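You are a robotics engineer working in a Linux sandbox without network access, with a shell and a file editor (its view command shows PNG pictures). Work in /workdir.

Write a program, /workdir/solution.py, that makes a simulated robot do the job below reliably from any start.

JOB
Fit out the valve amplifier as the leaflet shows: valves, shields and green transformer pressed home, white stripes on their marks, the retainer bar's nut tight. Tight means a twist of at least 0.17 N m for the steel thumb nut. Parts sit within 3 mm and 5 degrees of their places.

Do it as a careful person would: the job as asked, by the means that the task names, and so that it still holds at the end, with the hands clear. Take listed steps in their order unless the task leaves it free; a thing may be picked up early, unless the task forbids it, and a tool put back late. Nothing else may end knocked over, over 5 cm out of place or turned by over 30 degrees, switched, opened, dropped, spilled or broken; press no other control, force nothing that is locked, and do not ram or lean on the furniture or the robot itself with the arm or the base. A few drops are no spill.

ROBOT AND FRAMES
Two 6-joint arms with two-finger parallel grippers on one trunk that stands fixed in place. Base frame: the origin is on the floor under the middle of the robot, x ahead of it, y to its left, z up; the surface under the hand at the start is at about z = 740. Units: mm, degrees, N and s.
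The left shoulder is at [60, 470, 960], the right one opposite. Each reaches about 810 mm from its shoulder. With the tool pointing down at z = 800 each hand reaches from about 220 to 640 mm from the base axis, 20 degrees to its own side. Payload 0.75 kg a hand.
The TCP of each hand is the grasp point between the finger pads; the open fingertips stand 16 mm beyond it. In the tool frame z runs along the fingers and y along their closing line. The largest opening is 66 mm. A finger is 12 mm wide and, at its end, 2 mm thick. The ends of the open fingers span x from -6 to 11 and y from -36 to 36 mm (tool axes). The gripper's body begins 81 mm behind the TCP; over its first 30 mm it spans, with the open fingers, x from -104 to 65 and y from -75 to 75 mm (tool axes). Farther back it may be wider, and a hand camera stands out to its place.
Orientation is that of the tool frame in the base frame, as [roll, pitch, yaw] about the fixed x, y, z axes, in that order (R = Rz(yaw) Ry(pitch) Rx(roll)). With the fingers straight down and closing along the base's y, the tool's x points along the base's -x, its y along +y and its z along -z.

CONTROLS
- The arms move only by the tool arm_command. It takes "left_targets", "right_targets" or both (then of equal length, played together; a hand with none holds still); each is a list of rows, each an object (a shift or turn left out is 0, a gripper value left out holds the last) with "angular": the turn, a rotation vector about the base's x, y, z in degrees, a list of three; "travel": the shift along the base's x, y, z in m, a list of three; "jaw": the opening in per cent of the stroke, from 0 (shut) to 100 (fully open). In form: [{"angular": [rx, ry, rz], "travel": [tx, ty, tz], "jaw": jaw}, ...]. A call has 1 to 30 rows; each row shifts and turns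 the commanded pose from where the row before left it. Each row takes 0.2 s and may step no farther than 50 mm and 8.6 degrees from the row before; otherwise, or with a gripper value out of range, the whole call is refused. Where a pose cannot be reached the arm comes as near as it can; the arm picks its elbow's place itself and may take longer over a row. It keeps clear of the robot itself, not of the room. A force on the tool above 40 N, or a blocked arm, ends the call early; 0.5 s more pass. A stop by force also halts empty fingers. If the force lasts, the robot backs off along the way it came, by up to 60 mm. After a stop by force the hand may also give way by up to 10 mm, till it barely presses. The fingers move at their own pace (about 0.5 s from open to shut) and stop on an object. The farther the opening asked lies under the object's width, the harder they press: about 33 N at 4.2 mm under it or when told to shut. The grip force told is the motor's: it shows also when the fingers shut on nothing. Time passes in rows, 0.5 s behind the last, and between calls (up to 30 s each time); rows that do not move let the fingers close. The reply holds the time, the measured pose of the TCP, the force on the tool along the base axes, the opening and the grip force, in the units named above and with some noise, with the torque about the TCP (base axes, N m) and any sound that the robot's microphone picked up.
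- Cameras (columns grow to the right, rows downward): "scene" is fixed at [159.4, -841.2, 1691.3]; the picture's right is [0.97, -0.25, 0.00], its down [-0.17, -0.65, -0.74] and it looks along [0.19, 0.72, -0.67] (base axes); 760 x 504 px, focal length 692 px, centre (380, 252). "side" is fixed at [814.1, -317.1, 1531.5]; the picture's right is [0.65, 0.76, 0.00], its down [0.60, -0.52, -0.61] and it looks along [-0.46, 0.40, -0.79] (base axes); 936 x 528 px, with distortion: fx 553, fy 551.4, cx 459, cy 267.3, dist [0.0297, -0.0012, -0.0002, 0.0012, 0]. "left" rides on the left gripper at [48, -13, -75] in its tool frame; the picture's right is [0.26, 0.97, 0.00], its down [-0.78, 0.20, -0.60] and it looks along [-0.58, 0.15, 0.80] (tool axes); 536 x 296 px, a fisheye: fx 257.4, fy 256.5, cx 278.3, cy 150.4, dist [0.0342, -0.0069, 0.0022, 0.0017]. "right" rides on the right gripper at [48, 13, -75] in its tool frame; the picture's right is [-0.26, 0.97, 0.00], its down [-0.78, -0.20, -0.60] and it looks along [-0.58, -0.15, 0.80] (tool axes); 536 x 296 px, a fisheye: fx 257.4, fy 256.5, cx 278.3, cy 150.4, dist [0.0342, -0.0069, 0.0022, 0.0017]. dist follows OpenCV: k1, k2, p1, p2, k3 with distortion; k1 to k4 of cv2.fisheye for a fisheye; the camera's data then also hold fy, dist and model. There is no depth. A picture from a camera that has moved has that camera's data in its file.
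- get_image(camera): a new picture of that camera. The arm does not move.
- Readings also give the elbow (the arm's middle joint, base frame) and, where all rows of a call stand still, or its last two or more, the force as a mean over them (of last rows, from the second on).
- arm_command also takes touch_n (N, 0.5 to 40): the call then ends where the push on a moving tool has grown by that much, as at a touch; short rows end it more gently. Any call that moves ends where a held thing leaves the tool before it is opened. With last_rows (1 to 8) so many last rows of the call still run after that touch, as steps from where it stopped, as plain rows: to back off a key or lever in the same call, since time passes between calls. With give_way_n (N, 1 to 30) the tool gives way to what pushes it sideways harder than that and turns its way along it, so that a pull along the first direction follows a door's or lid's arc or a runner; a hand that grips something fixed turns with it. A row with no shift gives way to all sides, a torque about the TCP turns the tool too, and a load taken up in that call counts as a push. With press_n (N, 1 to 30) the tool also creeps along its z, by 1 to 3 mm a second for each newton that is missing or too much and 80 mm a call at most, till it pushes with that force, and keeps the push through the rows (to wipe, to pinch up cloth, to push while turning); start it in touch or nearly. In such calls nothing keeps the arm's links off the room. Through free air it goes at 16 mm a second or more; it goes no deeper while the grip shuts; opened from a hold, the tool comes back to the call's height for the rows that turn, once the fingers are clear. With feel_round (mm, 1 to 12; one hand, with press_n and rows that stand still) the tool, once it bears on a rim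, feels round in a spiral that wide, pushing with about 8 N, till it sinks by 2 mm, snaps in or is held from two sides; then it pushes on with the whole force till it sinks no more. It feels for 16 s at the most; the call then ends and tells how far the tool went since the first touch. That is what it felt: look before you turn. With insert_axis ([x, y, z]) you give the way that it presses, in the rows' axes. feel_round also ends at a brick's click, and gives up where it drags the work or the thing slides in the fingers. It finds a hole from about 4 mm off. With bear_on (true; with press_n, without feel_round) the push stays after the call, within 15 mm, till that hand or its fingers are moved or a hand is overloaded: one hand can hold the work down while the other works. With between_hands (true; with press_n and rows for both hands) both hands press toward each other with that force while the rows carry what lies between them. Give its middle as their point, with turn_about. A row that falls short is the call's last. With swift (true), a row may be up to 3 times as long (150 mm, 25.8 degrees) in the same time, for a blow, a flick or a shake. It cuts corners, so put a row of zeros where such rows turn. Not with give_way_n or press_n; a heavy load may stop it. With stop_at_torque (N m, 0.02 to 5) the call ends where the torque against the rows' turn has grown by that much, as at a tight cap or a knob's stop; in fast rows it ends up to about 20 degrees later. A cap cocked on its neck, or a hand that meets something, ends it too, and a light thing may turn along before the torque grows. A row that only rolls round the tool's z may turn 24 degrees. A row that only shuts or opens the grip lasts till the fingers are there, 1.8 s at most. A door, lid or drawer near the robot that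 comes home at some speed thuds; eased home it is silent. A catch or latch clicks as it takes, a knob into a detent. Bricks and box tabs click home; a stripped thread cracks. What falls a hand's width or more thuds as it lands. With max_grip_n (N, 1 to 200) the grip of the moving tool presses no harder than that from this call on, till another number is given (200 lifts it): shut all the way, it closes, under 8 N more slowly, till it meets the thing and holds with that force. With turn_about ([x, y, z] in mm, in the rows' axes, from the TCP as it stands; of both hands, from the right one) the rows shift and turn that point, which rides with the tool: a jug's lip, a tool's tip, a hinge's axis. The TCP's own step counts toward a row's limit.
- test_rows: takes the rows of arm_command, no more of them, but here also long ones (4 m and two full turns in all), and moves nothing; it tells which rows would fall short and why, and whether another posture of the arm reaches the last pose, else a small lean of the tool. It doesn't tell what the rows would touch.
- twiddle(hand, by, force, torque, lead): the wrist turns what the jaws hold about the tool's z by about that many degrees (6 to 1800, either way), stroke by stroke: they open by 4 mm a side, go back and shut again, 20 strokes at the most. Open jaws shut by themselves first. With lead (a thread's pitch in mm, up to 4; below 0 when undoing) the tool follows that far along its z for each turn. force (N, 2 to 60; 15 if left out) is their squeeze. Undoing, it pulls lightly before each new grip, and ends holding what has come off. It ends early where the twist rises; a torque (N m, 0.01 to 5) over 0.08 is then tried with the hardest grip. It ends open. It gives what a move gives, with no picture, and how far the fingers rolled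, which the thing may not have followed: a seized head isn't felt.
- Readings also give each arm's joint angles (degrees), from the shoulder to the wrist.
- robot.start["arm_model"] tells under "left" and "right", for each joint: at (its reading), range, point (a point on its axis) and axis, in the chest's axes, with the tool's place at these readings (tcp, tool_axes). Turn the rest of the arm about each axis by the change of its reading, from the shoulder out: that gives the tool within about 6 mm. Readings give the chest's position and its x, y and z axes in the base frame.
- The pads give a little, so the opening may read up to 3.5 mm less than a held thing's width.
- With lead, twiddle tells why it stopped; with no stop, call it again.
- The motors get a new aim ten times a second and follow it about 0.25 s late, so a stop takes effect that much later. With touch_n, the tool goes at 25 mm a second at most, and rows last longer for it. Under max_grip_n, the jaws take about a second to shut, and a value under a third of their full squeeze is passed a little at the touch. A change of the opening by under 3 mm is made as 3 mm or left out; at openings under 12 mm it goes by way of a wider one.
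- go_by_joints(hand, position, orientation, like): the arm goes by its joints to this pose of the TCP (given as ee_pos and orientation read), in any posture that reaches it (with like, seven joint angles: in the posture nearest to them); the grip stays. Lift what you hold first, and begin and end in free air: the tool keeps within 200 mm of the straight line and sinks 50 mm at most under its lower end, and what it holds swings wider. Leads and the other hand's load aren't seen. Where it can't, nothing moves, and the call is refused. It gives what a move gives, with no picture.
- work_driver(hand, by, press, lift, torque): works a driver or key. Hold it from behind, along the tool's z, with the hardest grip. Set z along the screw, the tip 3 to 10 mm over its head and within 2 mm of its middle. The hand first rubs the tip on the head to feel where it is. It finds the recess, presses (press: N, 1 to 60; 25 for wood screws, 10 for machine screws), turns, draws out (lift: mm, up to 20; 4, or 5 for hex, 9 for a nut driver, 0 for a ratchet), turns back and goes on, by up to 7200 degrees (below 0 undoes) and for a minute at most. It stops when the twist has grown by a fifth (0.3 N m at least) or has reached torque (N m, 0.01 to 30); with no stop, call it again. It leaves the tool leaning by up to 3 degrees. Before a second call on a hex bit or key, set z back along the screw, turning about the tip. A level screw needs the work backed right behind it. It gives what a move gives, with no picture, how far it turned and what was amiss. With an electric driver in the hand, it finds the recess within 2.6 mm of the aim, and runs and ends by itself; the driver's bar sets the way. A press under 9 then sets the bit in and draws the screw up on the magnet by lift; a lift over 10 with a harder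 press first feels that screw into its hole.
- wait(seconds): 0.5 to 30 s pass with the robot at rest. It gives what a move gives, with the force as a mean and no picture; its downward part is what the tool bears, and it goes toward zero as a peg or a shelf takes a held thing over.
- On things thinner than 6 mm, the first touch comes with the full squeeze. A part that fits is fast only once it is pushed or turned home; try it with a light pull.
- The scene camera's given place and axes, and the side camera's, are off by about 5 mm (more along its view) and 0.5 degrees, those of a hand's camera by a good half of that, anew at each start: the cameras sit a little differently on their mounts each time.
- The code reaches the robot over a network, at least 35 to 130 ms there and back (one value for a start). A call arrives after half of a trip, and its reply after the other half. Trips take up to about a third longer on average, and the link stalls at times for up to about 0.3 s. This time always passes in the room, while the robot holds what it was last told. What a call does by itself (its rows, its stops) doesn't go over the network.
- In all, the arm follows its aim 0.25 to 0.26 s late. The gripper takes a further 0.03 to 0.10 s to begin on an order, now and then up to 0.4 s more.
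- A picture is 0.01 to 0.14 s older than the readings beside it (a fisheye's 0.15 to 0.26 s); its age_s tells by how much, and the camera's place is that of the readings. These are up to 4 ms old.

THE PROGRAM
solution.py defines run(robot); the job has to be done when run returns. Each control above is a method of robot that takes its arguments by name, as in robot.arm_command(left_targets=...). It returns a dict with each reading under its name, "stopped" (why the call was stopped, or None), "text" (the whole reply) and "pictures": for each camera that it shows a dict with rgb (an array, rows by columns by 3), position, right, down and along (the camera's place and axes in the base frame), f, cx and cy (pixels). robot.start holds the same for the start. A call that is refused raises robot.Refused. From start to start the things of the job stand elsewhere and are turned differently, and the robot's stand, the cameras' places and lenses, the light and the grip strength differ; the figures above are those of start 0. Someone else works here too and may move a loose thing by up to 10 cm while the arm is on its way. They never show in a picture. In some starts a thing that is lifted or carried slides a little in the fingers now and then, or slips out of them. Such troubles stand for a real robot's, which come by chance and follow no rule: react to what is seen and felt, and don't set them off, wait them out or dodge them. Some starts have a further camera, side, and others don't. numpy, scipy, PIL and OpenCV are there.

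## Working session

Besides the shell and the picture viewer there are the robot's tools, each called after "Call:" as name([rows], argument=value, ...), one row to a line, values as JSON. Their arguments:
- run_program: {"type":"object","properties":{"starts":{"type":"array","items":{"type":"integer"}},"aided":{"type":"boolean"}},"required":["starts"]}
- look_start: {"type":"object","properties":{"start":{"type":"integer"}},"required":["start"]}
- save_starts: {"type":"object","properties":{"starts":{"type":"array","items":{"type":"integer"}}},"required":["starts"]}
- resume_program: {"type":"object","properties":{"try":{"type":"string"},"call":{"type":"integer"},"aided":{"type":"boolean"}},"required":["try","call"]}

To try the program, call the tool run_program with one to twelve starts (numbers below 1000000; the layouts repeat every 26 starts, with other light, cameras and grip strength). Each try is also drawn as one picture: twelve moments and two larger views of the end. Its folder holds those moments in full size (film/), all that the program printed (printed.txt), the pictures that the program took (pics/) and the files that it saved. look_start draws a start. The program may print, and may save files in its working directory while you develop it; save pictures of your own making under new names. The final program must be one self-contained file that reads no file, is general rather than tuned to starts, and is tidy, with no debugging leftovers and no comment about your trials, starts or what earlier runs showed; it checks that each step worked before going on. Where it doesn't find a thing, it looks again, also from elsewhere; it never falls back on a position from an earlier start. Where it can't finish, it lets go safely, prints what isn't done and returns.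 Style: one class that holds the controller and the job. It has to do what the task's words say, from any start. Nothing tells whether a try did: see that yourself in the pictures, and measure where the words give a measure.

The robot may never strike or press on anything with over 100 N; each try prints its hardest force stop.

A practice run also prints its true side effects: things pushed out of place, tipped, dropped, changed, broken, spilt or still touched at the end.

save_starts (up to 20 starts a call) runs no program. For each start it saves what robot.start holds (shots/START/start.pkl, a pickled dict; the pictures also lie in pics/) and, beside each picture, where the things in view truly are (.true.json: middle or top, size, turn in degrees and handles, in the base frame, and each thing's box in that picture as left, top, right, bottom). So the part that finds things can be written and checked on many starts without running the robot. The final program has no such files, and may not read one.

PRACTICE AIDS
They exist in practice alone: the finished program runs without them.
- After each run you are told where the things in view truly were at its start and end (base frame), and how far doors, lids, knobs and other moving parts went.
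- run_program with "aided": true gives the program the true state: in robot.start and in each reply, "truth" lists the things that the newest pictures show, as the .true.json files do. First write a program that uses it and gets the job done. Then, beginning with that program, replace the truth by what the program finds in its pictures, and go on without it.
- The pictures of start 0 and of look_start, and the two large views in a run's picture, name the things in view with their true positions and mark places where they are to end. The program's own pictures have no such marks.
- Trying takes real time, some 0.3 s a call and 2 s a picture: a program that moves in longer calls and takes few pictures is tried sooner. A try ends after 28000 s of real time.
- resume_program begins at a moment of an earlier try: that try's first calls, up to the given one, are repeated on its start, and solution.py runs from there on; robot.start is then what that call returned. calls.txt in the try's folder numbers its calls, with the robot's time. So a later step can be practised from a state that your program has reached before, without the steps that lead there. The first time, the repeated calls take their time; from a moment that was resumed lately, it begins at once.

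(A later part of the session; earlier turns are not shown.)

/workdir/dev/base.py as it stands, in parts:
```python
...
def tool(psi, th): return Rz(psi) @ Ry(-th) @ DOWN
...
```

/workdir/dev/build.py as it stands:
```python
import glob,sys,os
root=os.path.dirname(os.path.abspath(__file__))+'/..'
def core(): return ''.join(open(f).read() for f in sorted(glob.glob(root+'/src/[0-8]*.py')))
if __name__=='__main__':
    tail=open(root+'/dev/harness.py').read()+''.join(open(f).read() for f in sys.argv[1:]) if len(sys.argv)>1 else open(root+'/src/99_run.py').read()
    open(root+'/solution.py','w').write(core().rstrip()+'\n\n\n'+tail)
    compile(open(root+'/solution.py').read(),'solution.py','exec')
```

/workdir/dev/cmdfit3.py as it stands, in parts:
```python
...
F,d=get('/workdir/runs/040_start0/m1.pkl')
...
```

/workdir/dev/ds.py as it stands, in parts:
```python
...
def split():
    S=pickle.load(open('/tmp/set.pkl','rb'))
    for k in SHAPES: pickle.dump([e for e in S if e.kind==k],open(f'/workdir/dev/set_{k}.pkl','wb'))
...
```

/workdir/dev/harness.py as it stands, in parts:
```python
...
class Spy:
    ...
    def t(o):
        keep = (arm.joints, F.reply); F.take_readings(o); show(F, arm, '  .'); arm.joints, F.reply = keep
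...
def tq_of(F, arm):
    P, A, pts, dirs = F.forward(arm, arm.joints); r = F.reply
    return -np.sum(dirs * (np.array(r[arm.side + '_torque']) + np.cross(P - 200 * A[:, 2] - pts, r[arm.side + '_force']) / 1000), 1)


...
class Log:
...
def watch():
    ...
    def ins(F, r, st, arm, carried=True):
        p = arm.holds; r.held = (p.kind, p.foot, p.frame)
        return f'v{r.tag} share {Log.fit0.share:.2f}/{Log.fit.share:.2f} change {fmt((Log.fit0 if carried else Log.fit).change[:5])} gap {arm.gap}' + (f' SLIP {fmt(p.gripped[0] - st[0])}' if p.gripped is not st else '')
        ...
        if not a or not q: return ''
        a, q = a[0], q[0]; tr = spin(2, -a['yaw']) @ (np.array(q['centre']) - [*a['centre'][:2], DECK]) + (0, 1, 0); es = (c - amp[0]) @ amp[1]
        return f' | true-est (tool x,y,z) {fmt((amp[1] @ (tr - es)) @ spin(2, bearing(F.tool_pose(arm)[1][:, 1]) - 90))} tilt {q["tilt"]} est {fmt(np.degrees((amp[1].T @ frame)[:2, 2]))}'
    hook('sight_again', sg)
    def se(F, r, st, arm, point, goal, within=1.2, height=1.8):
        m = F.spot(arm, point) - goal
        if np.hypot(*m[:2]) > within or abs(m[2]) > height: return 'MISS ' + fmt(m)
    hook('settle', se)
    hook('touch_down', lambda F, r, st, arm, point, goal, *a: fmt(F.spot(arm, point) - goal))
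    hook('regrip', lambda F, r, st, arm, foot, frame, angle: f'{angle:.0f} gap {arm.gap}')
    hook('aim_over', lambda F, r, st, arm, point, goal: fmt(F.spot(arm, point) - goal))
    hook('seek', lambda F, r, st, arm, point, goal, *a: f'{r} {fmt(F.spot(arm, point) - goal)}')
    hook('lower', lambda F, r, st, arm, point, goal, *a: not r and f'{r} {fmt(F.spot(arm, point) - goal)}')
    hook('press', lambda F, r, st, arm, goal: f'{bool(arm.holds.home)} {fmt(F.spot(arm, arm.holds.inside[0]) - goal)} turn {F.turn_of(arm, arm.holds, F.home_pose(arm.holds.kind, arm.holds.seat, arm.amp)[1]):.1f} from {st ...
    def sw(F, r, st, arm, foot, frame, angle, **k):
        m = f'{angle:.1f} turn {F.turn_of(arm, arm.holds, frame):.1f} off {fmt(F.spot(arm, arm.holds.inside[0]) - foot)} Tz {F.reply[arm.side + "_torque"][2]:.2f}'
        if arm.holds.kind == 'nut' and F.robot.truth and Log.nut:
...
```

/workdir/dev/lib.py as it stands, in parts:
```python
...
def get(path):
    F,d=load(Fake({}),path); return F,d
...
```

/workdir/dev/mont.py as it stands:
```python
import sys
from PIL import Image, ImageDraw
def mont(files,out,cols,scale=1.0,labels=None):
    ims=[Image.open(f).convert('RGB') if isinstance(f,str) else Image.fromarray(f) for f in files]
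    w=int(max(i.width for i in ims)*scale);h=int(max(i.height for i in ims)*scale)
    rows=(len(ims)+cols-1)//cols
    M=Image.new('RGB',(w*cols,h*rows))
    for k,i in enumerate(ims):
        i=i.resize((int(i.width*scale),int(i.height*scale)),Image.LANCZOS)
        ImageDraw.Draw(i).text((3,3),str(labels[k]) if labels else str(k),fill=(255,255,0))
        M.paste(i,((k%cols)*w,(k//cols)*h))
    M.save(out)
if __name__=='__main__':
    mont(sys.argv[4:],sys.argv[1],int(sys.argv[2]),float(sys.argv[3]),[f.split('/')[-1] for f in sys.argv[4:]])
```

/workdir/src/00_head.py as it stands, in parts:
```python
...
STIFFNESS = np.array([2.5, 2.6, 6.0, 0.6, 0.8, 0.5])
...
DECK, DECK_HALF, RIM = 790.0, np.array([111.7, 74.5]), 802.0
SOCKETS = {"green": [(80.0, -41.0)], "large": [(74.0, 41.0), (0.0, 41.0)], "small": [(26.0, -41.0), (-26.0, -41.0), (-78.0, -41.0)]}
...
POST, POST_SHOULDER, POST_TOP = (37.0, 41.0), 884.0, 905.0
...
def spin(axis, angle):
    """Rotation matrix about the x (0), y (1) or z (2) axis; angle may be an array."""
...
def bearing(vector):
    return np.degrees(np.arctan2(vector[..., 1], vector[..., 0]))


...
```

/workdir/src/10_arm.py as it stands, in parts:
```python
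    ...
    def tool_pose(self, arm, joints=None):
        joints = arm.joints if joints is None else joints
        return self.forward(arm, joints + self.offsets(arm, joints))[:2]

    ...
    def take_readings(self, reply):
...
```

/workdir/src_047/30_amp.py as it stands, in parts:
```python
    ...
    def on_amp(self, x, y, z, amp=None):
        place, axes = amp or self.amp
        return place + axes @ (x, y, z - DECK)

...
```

```bash
cd /workdir/dev; export PYTHONPATH=$PYTHONPATH:.; cat > tr5.py <<'EOF'
from lib import *
import re
run=sys.argv[1]; a,b=int(sys.argv[2]),int(sys.argv[3])
D=[(n,int(c)) for n,c in re.findall(r'dump (\S+) call (\d+)',open(f'/workdir/runs/{run}/printed.txt').read())]
name=next(n for n,c in D if c>=b); F,d=get(f'/workdir/runs/{run}/{name}.pkl'); print(name)
V=[v for v in d['views']]; ins=None; amp=None
imgs=[e for e in d['log'] if e[1]=='get_image']
for (n,_,kw,r),v in zip(imgs,V):
    if n<=a and getattr(v,'held',None): ins=((v.held[1]-v.tool[0])@v.tool[1], v.tool[1].T@v.held[2]); tag=v.tag
    if n<=a and getattr(v,'amp',None): amp=v.amp
print('view',tag); f=lambda v,n=1:' '.join(f'%6.{n}f'%x for x in v)
for n,name,kw,r in d['log']:
    if n>b or n<a: continue
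    if name=='get_image':
        T=r.get('truth') or []; print(n,'image',[(t['name'][:7],t['centre'],t['tilt']) for t in T if t['centre'][2]>815 and 'ampl' not in t['name']]); continue
    side='left' if 'left_targets' in kw else 'right'; arm=F.arms[side]
    F.take_readings(r); P,A=F.tool_pose(arm); rows=kw.get(arm.side+'_targets',[]); foot=P+A@ins[0]
    q=min([s for v in SOCKETS.values() for s in v]+[POST],key=lambda s:np.linalg.norm(F.on_amp(*s,DECK,amp)[:2]-foot[:2])); R=spin(2,bearing(A[:,1])-90)
    rel=(foot-F.on_amp(*q,RIM,amp))@R; up=(A@ins[1])[:,2]-amp[1][:,2]
    print(n,side[0],'%2d'%len(rows),'cmd',f(sum(np.array(x['travel'])*1000 for x in rows)@R),'| foot',f(rel),'tilt',f(np.degrees(up@R)[:2]),'| Fz %5.1f'%r[side+'_force'][2],'| tq/k',f(tq_of(F,arm)/STIFFNESS,2),'gap',arm.gap,*[l for l in r['text'].split('\n') if 'heard' in l], (r['stopped'] or '')[:30])
EOF
python3 tr5.py 048_start43 434 452; python3 tr5.py 048_start45 489 513; python3 tr5.py 048_start46 565 582; grep -h -A12 "==== shield" ../runs/04[78]_start*/printed.txt >/dev/null; for f in ../runs/04[78]_start*/printed.txt; do awk '/==== /{k=($0~/==== shield/)} k&&/aim_over/{printf "\n"} k&&/(aim_over|touch_down|seek|HEARD|press|raised)/{$1="";printf "%s |",$0}' $f; done | sed 's/touch_down/td/g; s/HEARD [0-9]* //g; s/heard: //g' | cut -c1-250
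```

```text
m10
view 4
434 l  4 cmd    3.0   -2.1   -5.0 | foot   -0.4    0.3   51.9 tilt    0.1   -0.1 | Fz  -1.6 | tq/k  -0.00   0.59  -0.28  -0.13  -0.11   0.01 gap 27.7 
435 l  4 cmd   -3.2   -1.5   -0.1 | foot    0.7   -2.7   52.5 tilt   -0.2    0.6 | Fz   1.4 | tq/k   0.10   0.60   0.05   0.20   0.24   0.09 gap 27.7 
436 l  4 cmd   -0.2    0.4   -0.0 | foot   -0.0   -2.7   52.4 tilt    0.0    0.5 | Fz   0.8 | tq/k   0.07   0.55   0.03   0.15   0.33   0.12 gap 27.7 
437 l  4 cmd    0.1    0.4   -0.0 | foot    0.5   -1.6   51.9 tilt   -0.0   -0.0 | Fz  -2.4 | tq/k   0.32   0.65  -0.27   0.14   0.36   0.13 gap 27.7 
438 l  3 cmd   -0.4    0.8   -7.4 | foot   -1.2   -1.5   46.3 tilt    0.5   -0.4 | Fz   0.1 | tq/k  -0.04   0.79  -0.10   0.12   0.28  -0.08 gap 27.7 
439 l  3 cmd   -0.3    0.7   -5.5 | foot   -2.4    0.6   39.3 tilt    0.9   -1.3 | Fz  -1.1 | tq/k   0.08   0.84  -0.23  -0.08   0.36   0.03 gap 27.7 
440 l  5 cmd    4.4    0.2    1.8 | foot   -1.6    1.0   24.6 tilt    0.5   -0.3 | Fz  -1.9 | tq/k  -0.28  -1.42   0.18   0.07  -0.31   0.01 gap 27.7 
441 l  5 cmd    0.1    2.2  -35.0 | foot   -0.3   -0.4   11.5 tilt    0.0   -0.0 | Fz   5.4 | tq/k  -0.21   0.85   0.26  -0.28  -0.40  -0.05 gap 27.7 
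442 l  4 cmd    0.4    0.2   -6.1 | foot   -0.6   -0.1    4.5 tilt    0.0   -0.0 | Fz   5.8 | tq/k  -0.21   0.95   0.28  -0.26  -0.37  -0.01 gap 27.7 
443 l  2 cmd    0.5   -0.0    1.1 | foot   -0.2    0.3    2.4 tilt   -0.2    0.1 | Fz   6.3 | tq/k  -0.38   0.86   0.42  -0.37  -0.33  -0.04 gap 27.7 
444 l  3 cmd    0.5   -1.4   -5.5 | foot    0.2    0.1    2.3 tilt   -0.3    0.1 | Fz   6.6 | tq/k  -0.22   1.46   0.13  -0.30  -0.44   0.00 gap 27.7 
445 l  3 cmd   -0.5    1.1   -3.6 | foot    0.2   -0.3    1.8 tilt   -0.3    0.2 | Fz  10.4 | tq/k  -0.22   2.35   0.41  -0.29   0.14   0.09 gap 27.7 
446 l  4 cmd   -0.3    0.7    2.9 | foot    0.2   -0.2    1.9 tilt   -0.4    0.1 | Fz   9.1 | tq/k  -0.21   1.95   0.43  -0.25   0.16   0.08 gap 27.7 
447 l  4 cmd   -4.2   -2.6   -0.1 | foot    0.1   -0.2    2.0 tilt   -0.2    0.0 | Fz   5.1 | tq/k   0.04   1.75   0.02  -0.01   0.48  -0.02 gap 27.7 
448 l  4 cmd    5.5    0.1    0.2 | foot    0.7   -1.9    1.7 tilt   -0.5    0.3 | Fz   8.3 | tq/k  -0.29   1.64   0.22  -0.06  -0.69   0.03 gap 27.7 heard: pop 
449 l  4 cmd   -1.5    4.1   -0.1 | foot    0.1   -0.3    0.9 tilt   -0.2    0.0 | Fz   4.8 | tq/k  -0.52   1.24   0.25  -0.13   0.55  -0.06 gap 27.7 heard: snap 
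450 l  4 cmd   -5.2   -3.8   -0.1 | foot   -0.1   -0.3    0.8 tilt   -0.3    0.0 | Fz   3.6 | tq/k   0.21   0.94   0.12   0.02   0.17  -0.17 gap 27.7 
451 l  5 cmd    2.1   -4.9   61.2 | foot   -0.4    0.7   32.1 tilt   -0.2   -0.2 | Fz  -8.0 | tq/k  -0.12  -1.47  -0.35   0.05   0.37  -0.04 gap 27.7 
452 image [('large v', [404.0, 61.0, 840.0], 0), ('large v', [477.0, 69.0, 840.0], 0), ('small v', [494.0, 153.0, 824.0], 0), ('small v', [546.0, 159.0, 824.0], 0), ('small v', [442.0, 148.0, 824.0], 0), ('green t', [389.0, 142.0, 823.0], 0), ('valve s', [495.0, 154.0, 866.0], 2), ('valve s', [442.0, 148.0, 823.0], 0)]
m11
view 4
489 l  4 cmd    0.8   -3.2   -0.2 | foot   -0.1   -0.2   53.8 tilt   -0.1   -0.3 | Fz  -4.4 | tq/k   0.07  -1.40  -0.06   0.26   0.35   0.21 gap 27.3 
490 l  4 cmd    0.8    0.5    0.3 | foot    1.4    2.2   54.2 tilt   -0.8   -0.6 | Fz  -1.5 | tq/k  -0.03  -1.39   0.18   0.13   0.26   0.05 gap 27.3 
491 l  4 cmd    0.2   -0.6   -0.0 | foot    2.0    0.2   56.4 tilt   -0.7   -0.5 | Fz  -3.7 | tq/k   0.13  -1.16  -0.04   0.03   0.37   0.13 gap 27.3 
492 l  4 cmd    0.0    0.4    0.1 | foot    1.3   -0.2   56.5 tilt   -0.4   -0.6 | Fz  -6.0 | tq/k   0.06  -1.00  -0.27   0.20   0.36   0.07 gap 27.3 
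493 l  4 cmd    0.3    0.6    0.2 | foot    1.5    1.9   57.0 tilt   -0.6   -0.8 | Fz  -2.4 | tq/k   0.01  -0.93   0.03   0.17   0.37   0.15 gap 27.3 
494 l  3 cmd   -1.8   -1.1  -23.5 | foot    1.5   -0.0   56.5 tilt   -0.5   -0.5 | Fz   3.0 | tq/k   0.24   0.47   0.17  -0.09  -0.01   0.03 gap 27.3 
495 l  3 cmd   -0.6   -0.3   -6.2 | foot    0.4   -0.7   49.9 tilt   -0.0   -0.2 | Fz   0.7 | tq/k  -0.06   0.67  -0.00  -0.16   0.34  -0.07 gap 27.3 
496 l  3 cmd   -0.4   -0.2   -3.5 | foot   -0.0   -1.3   46.7 tilt    0.3   -0.0 | Fz   1.4 | tq/k   0.00   0.68  -0.01   0.07   0.03  -0.02 gap 27.3 
497 l  3 cmd   -0.5   -0.3   -4.5 | foot   -1.6   -2.2   39.5 tilt    0.9    0.3 | Fz  -0.9 | tq/k  -0.02   0.77  -0.20   0.06   0.37   0.01 gap 27.3 
498 l  5 cmd   -1.6    2.3  -18.5 | foot   -0.7    0.2   25.4 tilt    0.6    0.2 | Fz   3.8 | tq/k  -0.13   0.54   0.18   0.16  -0.36   0.03 gap 27.3 
499 l  5 cmd    1.9   -1.7  -14.0 | foot   -0.2    1.5   11.2 tilt    0.3   -0.2 | Fz   4.6 | tq/k   0.16   0.74   0.22  -0.01  -0.38   0.02 gap 27.3 
500 l  4 cmd    0.5   -1.3   -6.5 | foot   -0.7    0.0    4.2 tilt    0.3   -0.2 | Fz   3.4 | tq/k   0.03   0.56   0.16  -0.04  -0.28  -0.08 gap 27.3 
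501 l  2 cmd    0.5   -0.0    0.5 | foot   -0.7   -0.8    2.7 tilt    0.5   -0.1 | Fz   2.5 | tq/k   0.07   0.80  -0.00  -0.09   0.06  -0.07 gap 27.3 
502 l  2 cmd    0.6    0.4    0.2 | foot    0.4   -0.3    0.8 tilt    0.1   -0.4 | Fz   4.5 | tq/k   0.26   0.57   0.29  -0.12  -0.42  -0.07 gap 27.3 
503 l  3 cmd    0.0    3.1   -6.7 | foot    1.0    0.4    0.2 tilt   -0.1   -0.5 | Fz  10.9 | tq/k   0.06   2.05   0.42   0.04  -0.72  -0.09 gap 27.3 
504 l  3 cmd   -1.0   -0.9   -2.9 | foot    1.1    0.4    0.2 tilt   -0.2   -0.4 | Fz  11.4 | tq/k   0.05   2.40   0.38   0.02  -0.52  -0.05 gap 27.3 
505 l  4 cmd   -0.8    0.3    2.2 | foot    1.3    0.3    0.1 tilt   -0.3   -0.3 | Fz   9.3 | tq/k  -0.21   1.80   0.36  -0.04  -0.51  -0.07 gap 27.3 
506 l  4 cmd    2.8   -3.6    0.1 | foot    1.2    0.2    0.1 tilt   -0.1   -0.1 | Fz   5.3 | tq/k   0.26   1.80  -0.01  -0.18   0.38  -0.05 gap 27.3 
507 l  4 cmd   -2.6    5.1   -0.1 | foot    2.5    0.5   -0.8 tilt   -0.4   -0.4 | Fz  10.4 | tq/k  -0.07   1.76   0.48  -0.07  -0.79  -0.09 gap 27.3 heard: pop 
508 l  4 cmd   -2.9   -1.9   -0.0 | foot    1.1   -0.2   -2.3 tilt    0.0   -0.1 | Fz   2.3 | tq/k  -0.50   0.87   0.06   0.01   0.54   0.04 gap 27.3 
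509 l  3 cmd    2.6    1.0   -2.5 | foot    0.9    0.3   -5.1 tilt    0.1   -0.3 | Fz   4.4 | tq/k  -0.11   0.71   0.21  -0.13  -0.41   0.00 gap 27.3 
510 l  3 cmd    0.2    0.2   -3.3 | foot    1.2    0.1   -7.7 tilt    0.1   -0.3 | Fz   5.1 | tq/k  -0.26   0.79   0.25  -0.05  -0.50  -0.03 gap 27.3 
511 l  3 cmd    0.5   -0.4   -2.8 | foot    0.9   -0.0  -11.2 tilt    0.2   -0.2 | Fz   4.5 | tq/k  -0.16   0.98   0.06  -0.08  -0.37  -0.03 gap 27.3 
512 l  9 cmd    2.9    2.5   96.7 | foot    1.3    0.6   54.1 tilt    0.4    0.1 | Fz  -7.3 | tq/k   0.12  -1.34  -0.32  -0.15   0.40  -0.02 gap 27.3 
513 image [('large v', [480.0, -108.0, 840.0], 0), ('large v', [480.0, -34.0, 840.0], 0), ('small v', [398.0, 44.0, 824.0], 0), ('small v', [398.0, -60.0, 824.0], 0), ('small v', [398.0, -8.0, 825.0], 0), ('green t', [398.0, -114.0, 823.0], 0), ('valve s', [399.0, -9.0, 890.0], 2), ('valve s', [398.0, -60.0, 823.0], 0), ('valve s', [398.0, 44.0, 823.0], 0)]
m15
view 4
565 l  4 cmd    1.8   -2.4    0.3 | foot    0.7    2.2   51.2 tilt   -0.5   -0.3 | Fz   3.6 | tq/k   0.11   0.56   0.25   0.18   0.27   0.19 gap 27.5 
566 l  4 cmd    0.1   -0.9   -0.0 | foot   -1.3    0.4   50.3 tilt    0.1    0.1 | Fz   1.2 | tq/k   0.20   0.69  -0.06   0.16   0.49   0.16 gap 27.5 
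567 l  4 cmd    1.0   -0.1    0.2 | foot    0.1   -0.3   50.1 tilt   -0.1    0.1 | Fz   1.1 | tq/k   0.04   0.62  -0.06   0.15   0.43   0.16 gap 27.5 
568 l  4 cmd    0.3    0.2    0.1 | foot    1.5    0.1   50.3 tilt   -0.5    0.0 | Fz   1.3 | tq/k  -0.09   0.48   0.05   0.20   0.47   0.17 gap 27.5 
569 l  3 cmd   -1.1   -0.5   -7.5 | foot    0.4   -0.9   45.3 tilt    0.1    0.3 | Fz   3.2 | tq/k  -0.02   0.69   0.10   0.13   0.21   0.09 gap 27.5 
570 l  3 cmd   -0.8   -0.4   -5.1 | foot   -1.1   -1.8   40.2 tilt    0.7    0.7 | Fz   3.3 | tq/k   0.14   0.62   0.13   0.19   0.13   0.20 gap 27.5 
571 l  5 cmd   -0.8    2.9  -16.3 | foot   -0.4   -1.0   24.3 tilt    0.2    0.5 | Fz   6.0 | tq/k  -0.24   0.76   0.23   0.07  -0.47  -0.03 gap 27.5 
572 l  5 cmd    0.8   -1.0  -15.6 | foot   -1.0    0.6    8.4 tilt    0.2    0.2 | Fz   4.7 | tq/k   0.05   0.54   0.21   0.02  -0.44   0.01 gap 27.5 
573 l  3 cmd    0.4   -0.8   -4.7 | foot   -1.2    0.4    3.5 tilt    0.2    0.1 | Fz   5.7 | tq/k   0.04   0.73   0.22   0.12  -0.45   0.11 gap 27.5 
574 l  2 cmd    0.9   -0.3    0.2 | foot   -0.6    0.1    2.4 tilt   -0.2   -0.0 | Fz   7.5 | tq/k   0.15   0.87   0.36   0.09  -0.64   0.05 gap 27.5 
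575 l  3 cmd    1.0    1.2   -4.6 | foot    0.2   -0.2    2.1 tilt   -0.3   -0.1 | Fz  10.8 | tq/k   0.10   1.86   0.06  -0.28  -0.49  -0.19 gap 27.5 
576 l  3 cmd   -1.5    1.4   -2.5 | foot    1.9   -0.5    1.1 tilt   -0.6   -0.2 | Fz  12.5 | tq/k  -0.28   1.89   0.28  -0.09  -0.73  -0.11 gap 27.5 heard: pop 
577 l  3 cmd    0.4   -0.2    3.0 | foot    0.4   -0.2   -4.2 tilt   -0.1   -0.1 | Fz   3.8 | tq/k   0.10   0.72   0.09  -0.17   0.14  -0.16 gap 27.2 heard: snap 
578 l  3 cmd    1.6    1.0   -5.4 | foot    0.1    0.2   -8.8 tilt    0.1   -0.3 | Fz   5.2 | tq/k   0.14   0.75   0.00  -0.09  -0.59  -0.08 gap 27.2 heard: pop 
579 l  3 cmd    1.2   -2.9   -4.6 | foot    0.9    0.5   -9.4 tilt    0.0   -0.5 | Fz  10.9 | tq/k   0.23   1.83   0.13   0.24  -0.34   0.09 gap 27.2 
580 l  3 cmd   -2.2   -1.2   -3.4 | foot    0.8    0.4   -9.4 tilt    0.1   -0.4 | Fz   9.9 | tq/k   0.28   2.02  -0.01   0.03   0.33   0.01 gap 27.2 
581 l  9 cmd    6.9    4.3   99.8 | foot    3.7    0.5   63.3 tilt   -0.4   -0.7 | Fz  -8.5 | tq/k   0.11  -1.36  -0.27  -0.10   0.42  -0.05 gap 27.2 
582 image [('large v', [485.0, 5.0, 840.0], 0), ('large v', [490.0, 78.0, 840.0], 0), ('small v', [414.0, 162.0, 825.0], 0), ('small v', [406.0, 58.0, 824.0], 0), ('small v', [410.0, 110.0, 824.0], 0), ('green t', [403.0, 4.0, 823.0], 0), ('valve s', [406.0, 58.0, 823.0], 0), ('valve s', [410.0, 110.0, 823.0], 0), ('valve s', [416.0, 159.0, 897.0], 1)]

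 aim_over(3) [1.3,-1.1,7.1] | td(2) [-2.4,1.6,-0.5] | td(4) [-0.2,0.1,-2.4] | td(0) [-0.2,0.1,-0.4] | 499 ['snap'] | press(3) True [-1.,1.3,-3.3] turn 74.3 from 74.8 |
 aim_over(4) [1.9,-0.7,5.9] | td(2) [-1.5,-0.,-0.6] | td(3) [0.5,0.,7.4] | seek(3) True [0.4,-0.,-4.4] | td(2) [-0.,-0.2,-0.1] | 543 ['snap'] | press(4) True [0.,0.7,-2.8] turn 112.9 from 112.9 |
 aim_over(3) [1.8,-0.5,7.] | td(2) [-2.,0.9,-1.1] | td(2) [-1.,0.6,0.3] | td(1) [-0.3,0.5,-1.3] | 579 ['snap'] | press(4) True [-0.4,1.1,-3.1] turn -0.5 from -0.3 |
 aim_over(6) [0.7,0.5,6.] | td(3) [-1.6,-1.,-3.4] | td(2) [0.7,0.9,11.3] | 548 ['pop'] | 549 ['snap'] | seek(3) True [-1.2,-1.8,-1.7] | td(4) [0.8,0.6,1.4] | 558 ['snap'] | press(4) True [-0.3,-1.,-1.5] turn 37.1 from 37.1 |
 aim_over(3) [1.1,-1.5,7.3] | td(2) [-2.2,1.1,-0.1] | td(3) [0.2,0.1,-0.4] | td(1) [0.5,-0.4,-0.6] | 597 ['snap'] | press(3) True [-0.1,0.2,-1.7] turn -7.4 from -7.8 |
 aim_over(1) [0.7,-1.5,7.2] | td(3) [-2.9,0.8,-1.5] | td(3) [0.4,0.1,-3.1] | td(0) [0.4,0.1,-1.1] | 630 ['snap'] | press(3) True [-0.2,0.2,-0.9] turn 44.7 from 45.1 |
 aim_over(1) [0.9,1.5,9.9] | td(2) [-1.7,1.,0.5] | td(4) [-0.7,1.6,7.6] | 446 ['pop'] | 447 ['snap'] | 448 ['pop'] | seek(5) False [-1.6,0.3,-1.1] | raised: the shield does not go over its socket | td(4) [-3.1,2.1,9.1] |
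 aim_over(4) [-0.5,-0.5,-0.3] | td(1) [-2.6,-0.8,-2.4] | td(3) [-0.3,1.3,8.3] | 516 ['pop'] | seek(5) True [-1.1,-5.6,-3.3] | 518 ['snap'] | td(3) [-0.4,-1.9,-0.] | 522 ['snap'] | press(3) True [-0.,-0.6,-2.8] turn -127.0 from -127.7 |
 aim_over(6) [0.3,1.3,5.9] | td(3) [-1.7,1.2,-0.8] | td(3) [0.7,0.5,7.7] | 566 ['pop'] | 567 ['snap'] | seek(3) True [0.3,-0.7,-2.9] | td(2) [0.,-0.4,0.5] | 573 ['snap'] | press(3) True [0.3,-1.3,-4.] turn -105.0 from -105.1 |
 aim_over(4) [-0.1,-0.2,3.1] | td(1) [-1.1,-0.7,-0.1] | td(3) [0.4,-0.1,-2.1] | td(0) [0.4,-0.1,-0.1] | 614 ['snap'] | press(4) True [-0.6,-2.2,-6.2] turn -15.4 from -15.3 |
 aim_over(1) [0.5,-1.3,7.9] | td(3) [-3.2,0.9,-2.2] | td(3) [-1.,0.5,-4.3] | td(0) [-1.,0.5,-2.3] | 570 ['snap'] | press(3) True [0.1,-0.2,-1.5] turn 60.3 from 60.1 |
 aim_over(4) [0.6,-0.6,4.8] | td(2) [-2.4,0.3,-2.7] | td(4) [0.3,0.3,-3.4] | td(0) [0.3,0.3,-1.4] | 610 ['snap'] | press(4) True [-0.6,0.4,-2.6] turn -7.3 from -7.5 |
 aim_over(5) [0.2,-0.8,4.6] | td(2) [-2.7,0.9,-3.4] | td(2) [-0.7,0.2,0.4] | td(1) [0.1,-0.,-2.5] | 647 ['snap'] | press(4) True [-0.2,0.3,-2.] turn 150.3 from 150.4 |
 aim_over(1) [0.5,-0.2,5.6] | td(2) [-3.2,1.5,-2.4] | td(2) [-0.1,0.4,0.2] | td(1) [0.2,0.3,-2.3] | 737 ['snap'] | press(3) True [-0.7,0.4,-2.8] turn 90.1 from 90.4 |
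 aim_over(5) [1.7,-0.9,5.3] | td(2) [-1.7,-0.6,-2.6] | td(3) [-0.5,1.2,-2.8] | td(0) [-0.5,1.2,-0.8] | 775 ['snap'] | press(3) True [-0.5,0.2,-1.4] turn 0.1 from 0.0 |
 aim_over(8) [1.2,-1.5,4.6] | td(2) [-1.6,-0.7,-4.] | td(3) [-0.9,0.3,-1.3] | td(1) [0.4,-0.4,-0.] | 819 ['snap'] | press(3) True [-1.,1.,-2.8] turn 134.8 from 134.4 |
 aim_over(2) [1.1,-1.4,6.] | td(2) [-2.5,0.7,-4.2] | td(2) [-0.5,0.5,-1.] | td(1) [0.2,-0.5,-1.9] | 485 ['snap'] | press(3) True [-0.3,0.3,-1.7] turn 112.9 from 113.1 |
 aim_over(2) [1.1,-0.4,7.] | td(2) [-2.5,0.6,-2.3] | td(3) [-0.2,-0.4,-0.3] | td(1) [-0.3,-0.1,-1.5] | 525 ['snap'] | press(3) True [0.2,-0.,-1.3] turn 30.0 from 30.0 |
 aim_over(7) [1.8,-0.8,4.3] | td(1) [-2.3,-0.3,-0.7] | td(3) [-1.1,0.8,0.3] | td(1) [0.5,-0.1,-1.7] | 566 ['snap'] | press(3) True [-0.3,0.1,-1.5] turn 112.7 from 112.8 | raised: the amplifier is not where it was | raised: the amplifier is not where 
 aim_over(4) [0.2,-0.7,6.] | td(2) [-0.4,-0.5,-1.3] | 758 ['pop'] | td(5) [0.2,0.,-1.4] | td(1) [0.6,-0.2,0.4] | raised: a small valve popped out under its shield | td(3) [0.3,-1.9,14.3] |
 aim_over(4) [2.1,-1.5,10.1] | td(3) [-2.5,-0.1,-2.2] | td(3) [-1.6,0.3,-2.9] | td(0) [-1.6,0.3,-0.9] | 413 ['snap'] | press(3) True [0.3,0.3,-1.8] turn 179.6 from 179.7 |
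 aim_over(3) [1.5,-0.6,7.9] | td(2) [-2.1,-0.1,-2.7] | td(2) [0.3,-0.2,9.8] | 448 ['pop'] | 449 ['snap'] | seek(5) False [0.,-0.3,0.8] | raised: the shield does not go over its socket |
 aim_over(4) [0.3,-0.6,5.2] | td(2) [-1.8,-0.1,0.1] | td(3) [-0.6,-0.1,-0.6] | td(2) [-0.4,-0.4,1.2] | 476 ['snap'] | press(3) True [-0.9,-0.3,-2.1] turn -45.1 from -45.0 |
 aim_over(1) [0.5,-0.9,6.9] | td(2) [-2.,-0.6,-0.3] | td(3) [0.5,-0.2,9.6] | 514 ['pop'] | 515 ['snap'] | seek(5) True [-0.7,-0.9,-1.4] | td(3) [-0.7,-0.5,-0.] | 522 ['snap'] | press(3) True [-0.3,-0.1,-1.6] turn -74.7 from -75.2 |
 aim_over(3) [0.6,0.2,5.4] | td(2) [-1.5,-1.4,-1.7] | td(2) [0.6,0.6,-0.7] | td(1) [0.7,0.9,-0.6] | 425 ['snap'] | press(3) True [0.5,-0.3,-2.] turn 97.9 from 97.7 |
 aim_over(5) [0.8,-0.5,4.] | td(2) [-2.2,1.1,-1.7] | td(2) [0.1,0.9,-0.] | td(1) [0.6,0.2,-0.9] | 465 ['snap'] | press(3) True [0.2,0.5,-1.3] turn 90.3 from 90.0 |
 aim_over(5) [1.9,-1.1,13.] | td(4) [-2.4,1.6,-2.5] | td(2) [0.6,-1.,8.2] | 507 ['pop'] | seek(4) True [-0.1,-1.1,-2.3] | td(3) [0.1,-0.9,-1.2] | raised: a small valve popped out under its shield | td(3) [0.2,-0.7,12.9] |
 aim_over(3) [0.5,-0.4,5.3] | td(2) [-2.1,1.,-3.3] | td(4) [-0.2,0.4,-1.7] | td(0) [-0.2,0.4,0.3] | 577 ['snap'] | press(4) True [0.,0.7,-2.7] turn -173.5 from -173.1 |
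 aim_over(4) [0.6,-1.8,7.] | td(2) [-2.,1.1,-2.4] | td(4) [0.6,-0.4,-2.7] | td(0) [0.6,-0.4,-0.7] | 504 ['snap'] | press(3) True [-0.1,0.8,-1.5] turn 157.4 from 157.3 |
 aim_over(5) [0.5,-1.2,5.1] | td(1) [-1.9,0.2,-0.2] | td(3) [-0.1,0.5,-3.4] | td(0) [-0.1,0.5,-1.4] | 543 ['snap'] | press(3) True [-0.1,0.,-2.2] turn 67.8 from 67.6 |
 aim_over(4) [1.4,-1.5,6.3] | td(2) [-1.5,-0.,-1.8] | 576 ['pop'] | 577 ['snap'] | 578 ['pop'] | td(4) [0.3,-0.,-0.8] | td(2) [0.7,-0.6,0.6] | raised: a small valve popped out under its shield | td(4) [0.4,-1.,11.2] |
 aim_over(4) [0.4,0.1,3.9] | td(1) [-2.7,1.2,0.2] | td(3) [0.5,-1.2,8.2] | seek(2) True [-0.3,0.1,-4.2] | td(2) [-0.2,0.,-1.5] | 649 ['snap'] | press(3) True [0.6,0.6,-1.8] turn 127.9 from 127.9 |
```

```bash
cd /workdir; ls; wc -l src/*; cat src/00_head.py src/05_init.py
```

```text
dev
pics
runs
shots
solution.py
src
src_047
start0
   151 src/00_head.py
    10 src/05_init.py
   308 src/10_arm.py
   170 src/20_see.py
   207 src/30_amp.py
   256 src/35_parts.py
   121 src/40_survey.py
    90 src/50_plan.py
   210 src/60_grasp.py
   280 src/70_handle.py
   225 src/75_fit.py
    97 src/80_job.py
     2 src/99_run.py
  2127 total
"""Fits out the valve amplifier with two soft arms and their hand cameras.

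Lengths are in mm, angles in degrees.  The arms are calibrated on the amplifier
itself, and all places are kept in that calibrated frame.
"""
import re
from types import SimpleNamespace as Record

import cv2
import numpy as np
from scipy import ndimage
from scipy.spatial.transform import Rotation

SIDES = ("left", "right")
UP = np.array([0.0, 0.0, 1.0])
TABLE = 740.0

# The arms: link lengths, joint ranges, friction band (half, degrees), stiffness (N m a degree),
# sag (degrees for each m of the hand's lever) and the middle of the pads in the tool frame.
UPPER_ARM, FOREARM, HAND, ELBOW_BEND = 305.94, 300.0, 200.0, 11.31
JOINT_LOW = np.array([-165.0, -95.0, 20.0, -160.0, 7.0, -163.0])
JOINT_HIGH = np.array([165.0, 69.3, 168.0, 160.0, 118.0, 163.0])
FRICTION = np.array([0.14, 1.07, 0.41, 0.17, 0.18, 0.17])
STIFFNESS = np.array([2.5, 2.6, 6.0, 0.6, 0.8, 0.5])
RUN_UP = np.array([0.6, 0.0, 0.0, 1.2, 1.2, 0.0])
FELT, SHOULDER_ZERO = np.array([False, True, True, False, False, False]), 0.3
SAG = np.array([0.0, 2.06, 0.57, 3.0, 2.6, 0.0])
PAD = np.array([3.0, 0.0, 6.0])
STROKE = 66.0
# The front and the top of the beam that carries the arms.
BEAM_FRONT, BEAM_TOP = 184.0, 840.0

# Outline of a fingertip as its camera sees it, in tool axes, y from the pad.
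FINGER_OUTLINE = np.array([[13.7, 14.45, -12.0], [7.7, 3.45, 16.0], [7.7, 0.0, 16.0], [-1.5, 0.0, 16.0], [-14.6, 3.6, -20.0]])
# Cross sections of a finger: z, x from and to, y from and to.
FINGER_SECTIONS = np.array([[16, -2, 10, 0, 2], [0, -8, 12, 1, 8], [-20, -17, 17, 3, 18], [-45, -27, 29, 5, 25], [-66, -20, 20, 6, 25]], float)
# The rest of the hand as boxes: x, y and z from and to.
HAND_BOXES = [(-20, 20, -76, 76, -95, -68), (-38, 20, -27, 27, -130, -95), (-112, -55, -30, 30, -130, -90), (-55, -38, -20, 20, -130, -105),
              (20, 62, -24, 24, -92, -70), (-30, 30, -30, 30, -215, -130)]

# The amplifier in its own frame: x along the rows of sockets, the marks point to -y.
DECK, DECK_HALF, RIM = 790.0, np.array([111.7, 74.5]), 802.0
SOCKETS = {"green": [(80.0, -41.0)], "large": [(74.0, 41.0), (0.0, 41.0)], "small": [(26.0, -41.0), (-26.0, -41.0), (-78.0, -41.0)]}
RINGS = {"green": (9.8, 17.5), "large": (9.8, 17.5), "small": (6.3, 11.7)}
POST, POST_SHOULDER, POST_TOP = (37.0, 41.0), 884.0, 905.0
PITCH, NUT_RUN, TIGHT = 1.0, 6.0, 0.28
MAINS, MAINS_HALF, MAINS_TOP = (-77.0, 41.0), (31.0, 28.0), 850.0

# The parts: radius, height, where the pads may take them (along the heading, above the foot),
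# how far along the fingers, and the height of the foot at home.
SHAPES = {
    "small": Record(radius=10.4, height=56.0, grips=[(0, 27), (0, 35), (0, 43)], depth=6.0, home=795.5),
    "large": Record(radius=16.5, height=95.0, grips=[(0, 44), (0, 59), (0, 74)], depth=6.0, home=791.5),
    "green": Record(radius=16.5, height=61.0, grips=[(0, 30), (0, 42), (0, 54)], depth=6.0, home=791.5),
    "shield": Record(radius=14.0, height=66.0, grips=[(0, 32), (0, 45), (0, 58)], depth=6.0, home=790.0),
    "bar": Record(radius=17.0, height=8.0, grips=[(-36, 5), (-45, 5), (36, 5)], depth=12.0, home=POST_SHOULDER),
    "nut": Record(radius=12.0, height=14.0, grips=[(0, 11.0)], depth=12.0, home=POST_SHOULDER + 8.0),
}
NAMES = {"small": "small valve", "large": "large valve", "green": "green transformer", "shield": "shield", "bar": "retainer bar", "nut": "thumb nut"}
COUNTS = {"green": 1, "large": 2, "small": 3, "shield": 3, "bar": 1, "nut": 1}
STAGES = {"green": 0, "large": 0, "small": 0, "shield": 1, "bar": 2, "nut": 3}
BAR_HALF, BAY_HALF, SMALL_MIDDLE = 56.0, 215.0, 27.0
FIELD_LOW, FIELD_STEP, FIELD_SIZE = np.array([200.0, -640.0, TABLE]), 6.0, (100, 210, 28)
LEANS, TURN_STEP, OPENING = np.arange(-145.0, 146.0, 5.0), 7.5, 11.0
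TURNED = ("green", "large", "nut")
# Doubt about where a stripe is, in degrees: good enough to carry the part, to press it, and a mere guess.
SURE, FAIR, GUESS = 2.3, 6.0, 45.0


class Trouble(Exception):
    """A step did not work out; the message says which."""


def spin(axis, angle):
    """Rotation matrix about the x (0), y (1) or z (2) axis; angle may be an array."""
    angle = np.radians(angle)
    i, j = (axis + 1) % 3, (axis + 2) % 3
    matrix = np.zeros(np.shape(angle) + (3, 3))
    matrix[..., axis, axis] = 1.0
    matrix[..., i, i] = matrix[..., j, j] = np.cos(angle)
    matrix[..., j, i] = np.sin(angle)
    matrix[..., i, j] = -np.sin(angle)
    return matrix


def twist(vector):
    return cv2.Rodrigues(np.radians(np.asarray(vector, float)))[0]


def untwist(matrix):
    return Rotation.from_matrix(matrix).as_rotvec(degrees=True)


def attitude(heading, lean):
    """Tool axes with the fingers level with each other, pointing `lean` away from straight down."""
    return spin(2, heading) @ spin(1, -np.asarray(lean, float)) @ np.diag([-1.0, 1.0, -1.0])


def wrap(angle):
    return (angle + 180.0) % 360.0 - 180.0


def unit(vectors):
    return vectors / (np.linalg.norm(vectors, axis=-1, keepdims=True) + 1e-12)


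def bearing(vector):
    return np.degrees(np.arctan2(vector[..., 1], vector[..., 0]))


def compass(angle):
    angle = np.radians(angle)
    return np.stack([np.cos(angle), np.sin(angle), np.zeros_like(angle)], -1)


def rings(*circles, at=0.0):
    """Points on level circles, each given by its radius and height."""
    return np.vstack([radius * compass(np.arange(0.0, 360.0, 7.5)) + (at, 0.0, z) for radius, z in circles])


def slab(half_x, half_y, *heights):
    return np.array([(x, y, z) for x in (-half_x, half_x) for y in (-half_y, half_y) for z in heights])


# How the things look, as convex pieces: points, the layer that is higher inside, edge points, slack in mm.
# Glass and mirrors have edges of either sign; a valve's cap comes first, as it hides what lies behind it.
LOOKS = {
    "small": [(rings((10.1, 44.0), (7.5, 50.0), (1.5, 52.8)), "edge", 32, 0.1), (rings((10.4, 7.0), (10.4, 44.0)), "edge", 40, 0.1),
              (rings((6.0, 15.0), (6.0, 39.0)), "edge", 28, 1.0), (rings((6.0, 15.0), (6.0, 39.0)), "-light", 16, 1.0),
              (rings((4.5, 51.4), (1.5, 52.8)), "-edge", 16, 3.0)],
    "large": [(rings(*((15.5 * np.cos(a), 79.0 + 15.5 * np.sin(a)) for a in np.linspace(0.0, 1.5, 9))), "edge", 32, 0.1),
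              (rings((15.8, 33.0), (15.8, 79.0)), "edge", 32, 0.1), (rings((9.5, 31.0), (9.5, 79.0)), "-light", 16, 2.0),
              (rings((16.5, 11.0), (16.5, 31.0)), "-light", 24, 0.1), (rings((16.5, 11.0), (16.5, 31.0)), "edge", 24, 0.1)],
    "green": [(rings((16.5, 11.0), (16.5, 61.0)), "green", 48, 0.1)],
    "shield": [(rings((13.8, 0.0), (13.8, 64.5), (12.3, 66.0)), "any", 32, 0.2), (rings((12.3, 66.0)), "any", 16, 0.2), (rings((5.65, 66.0)), "-light", 24, 0.0)],
    "nut": [(rings((12.0, 4.0), (12.0, 14.0)), "any", 20, 0.3), (rings((11.7, 14.0)), "any", 16, 0.3), (rings((3.0, 14.0)), "-light", 16, 0.1)],
    "bar": [(slab(BAR_HALF, 17.0, 0.0, 8.0), "warm", 48, 0.1), (rings((13.0, 8.0), at=-37.0), "any", 12, 0.1),
            (rings((13.0, 8.0), at=37.0), "any", 12, 0.1), (rings((3.3, 8.0)), "-light", 8, 0.1)],
    "rack": [(slab(105.0, 55.0, 0.0, 22.0), "warm", 64, 0.5)],
}
# The stripes on the keyed parts: radii, heights, degrees to clear ground beside them, and how squarely they must be seen.
STRIPES = {"large": [(16.7, np.linspace(14.0, 28.0, 6), 13, 0.4), (16.0, np.linspace(48.0, 72.0, 6), 11, 0.9)],
           "green": [(16.7, np.linspace(20.0, 56.0, 6), 13, 0.4), (np.linspace(9.0, 14.0, 6), 61.0, 22, 0.35)]}
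# What gives a thing away: the height of a spot on its axis, a layer, its least value there, and the step of the search.
TELLTALES = {"small": (33.0, "-light", 0.17, 2.5), "large": (22.0, "-light", 0.25, 3.0), "green": (40.0, "green", 0.25, 4.0),
             "shield": (66.0, "-light", 0.3, 2.5), "nut": (14.0, "-light", 0.2, 1.5), "bar": (8.0, "warm", 0.4, 4.0), "rack": (22.0, "warm", 0.55, 8.0)}


class Fitter:
    """The controller and the job."""

    def __init__(self, robot):
        self.robot = robot
        self.arms = {side: self.make_arm(side) for side in SIDES}
        self.body, self.outlines = self.body_cloud(), {}
        self.amp, self.sightings = None, []
        self.middle, self.front, self.back = 0.0, 240.0, 700.0
        self.parts, self.fixtures, self.field = [], [], np.full(FIELD_SIZE, 99.0, np.float32)
        self.lost, self.rounds, self.pops, self.failures = [], 0, [], {}
        self.take_readings(robot.start)
```

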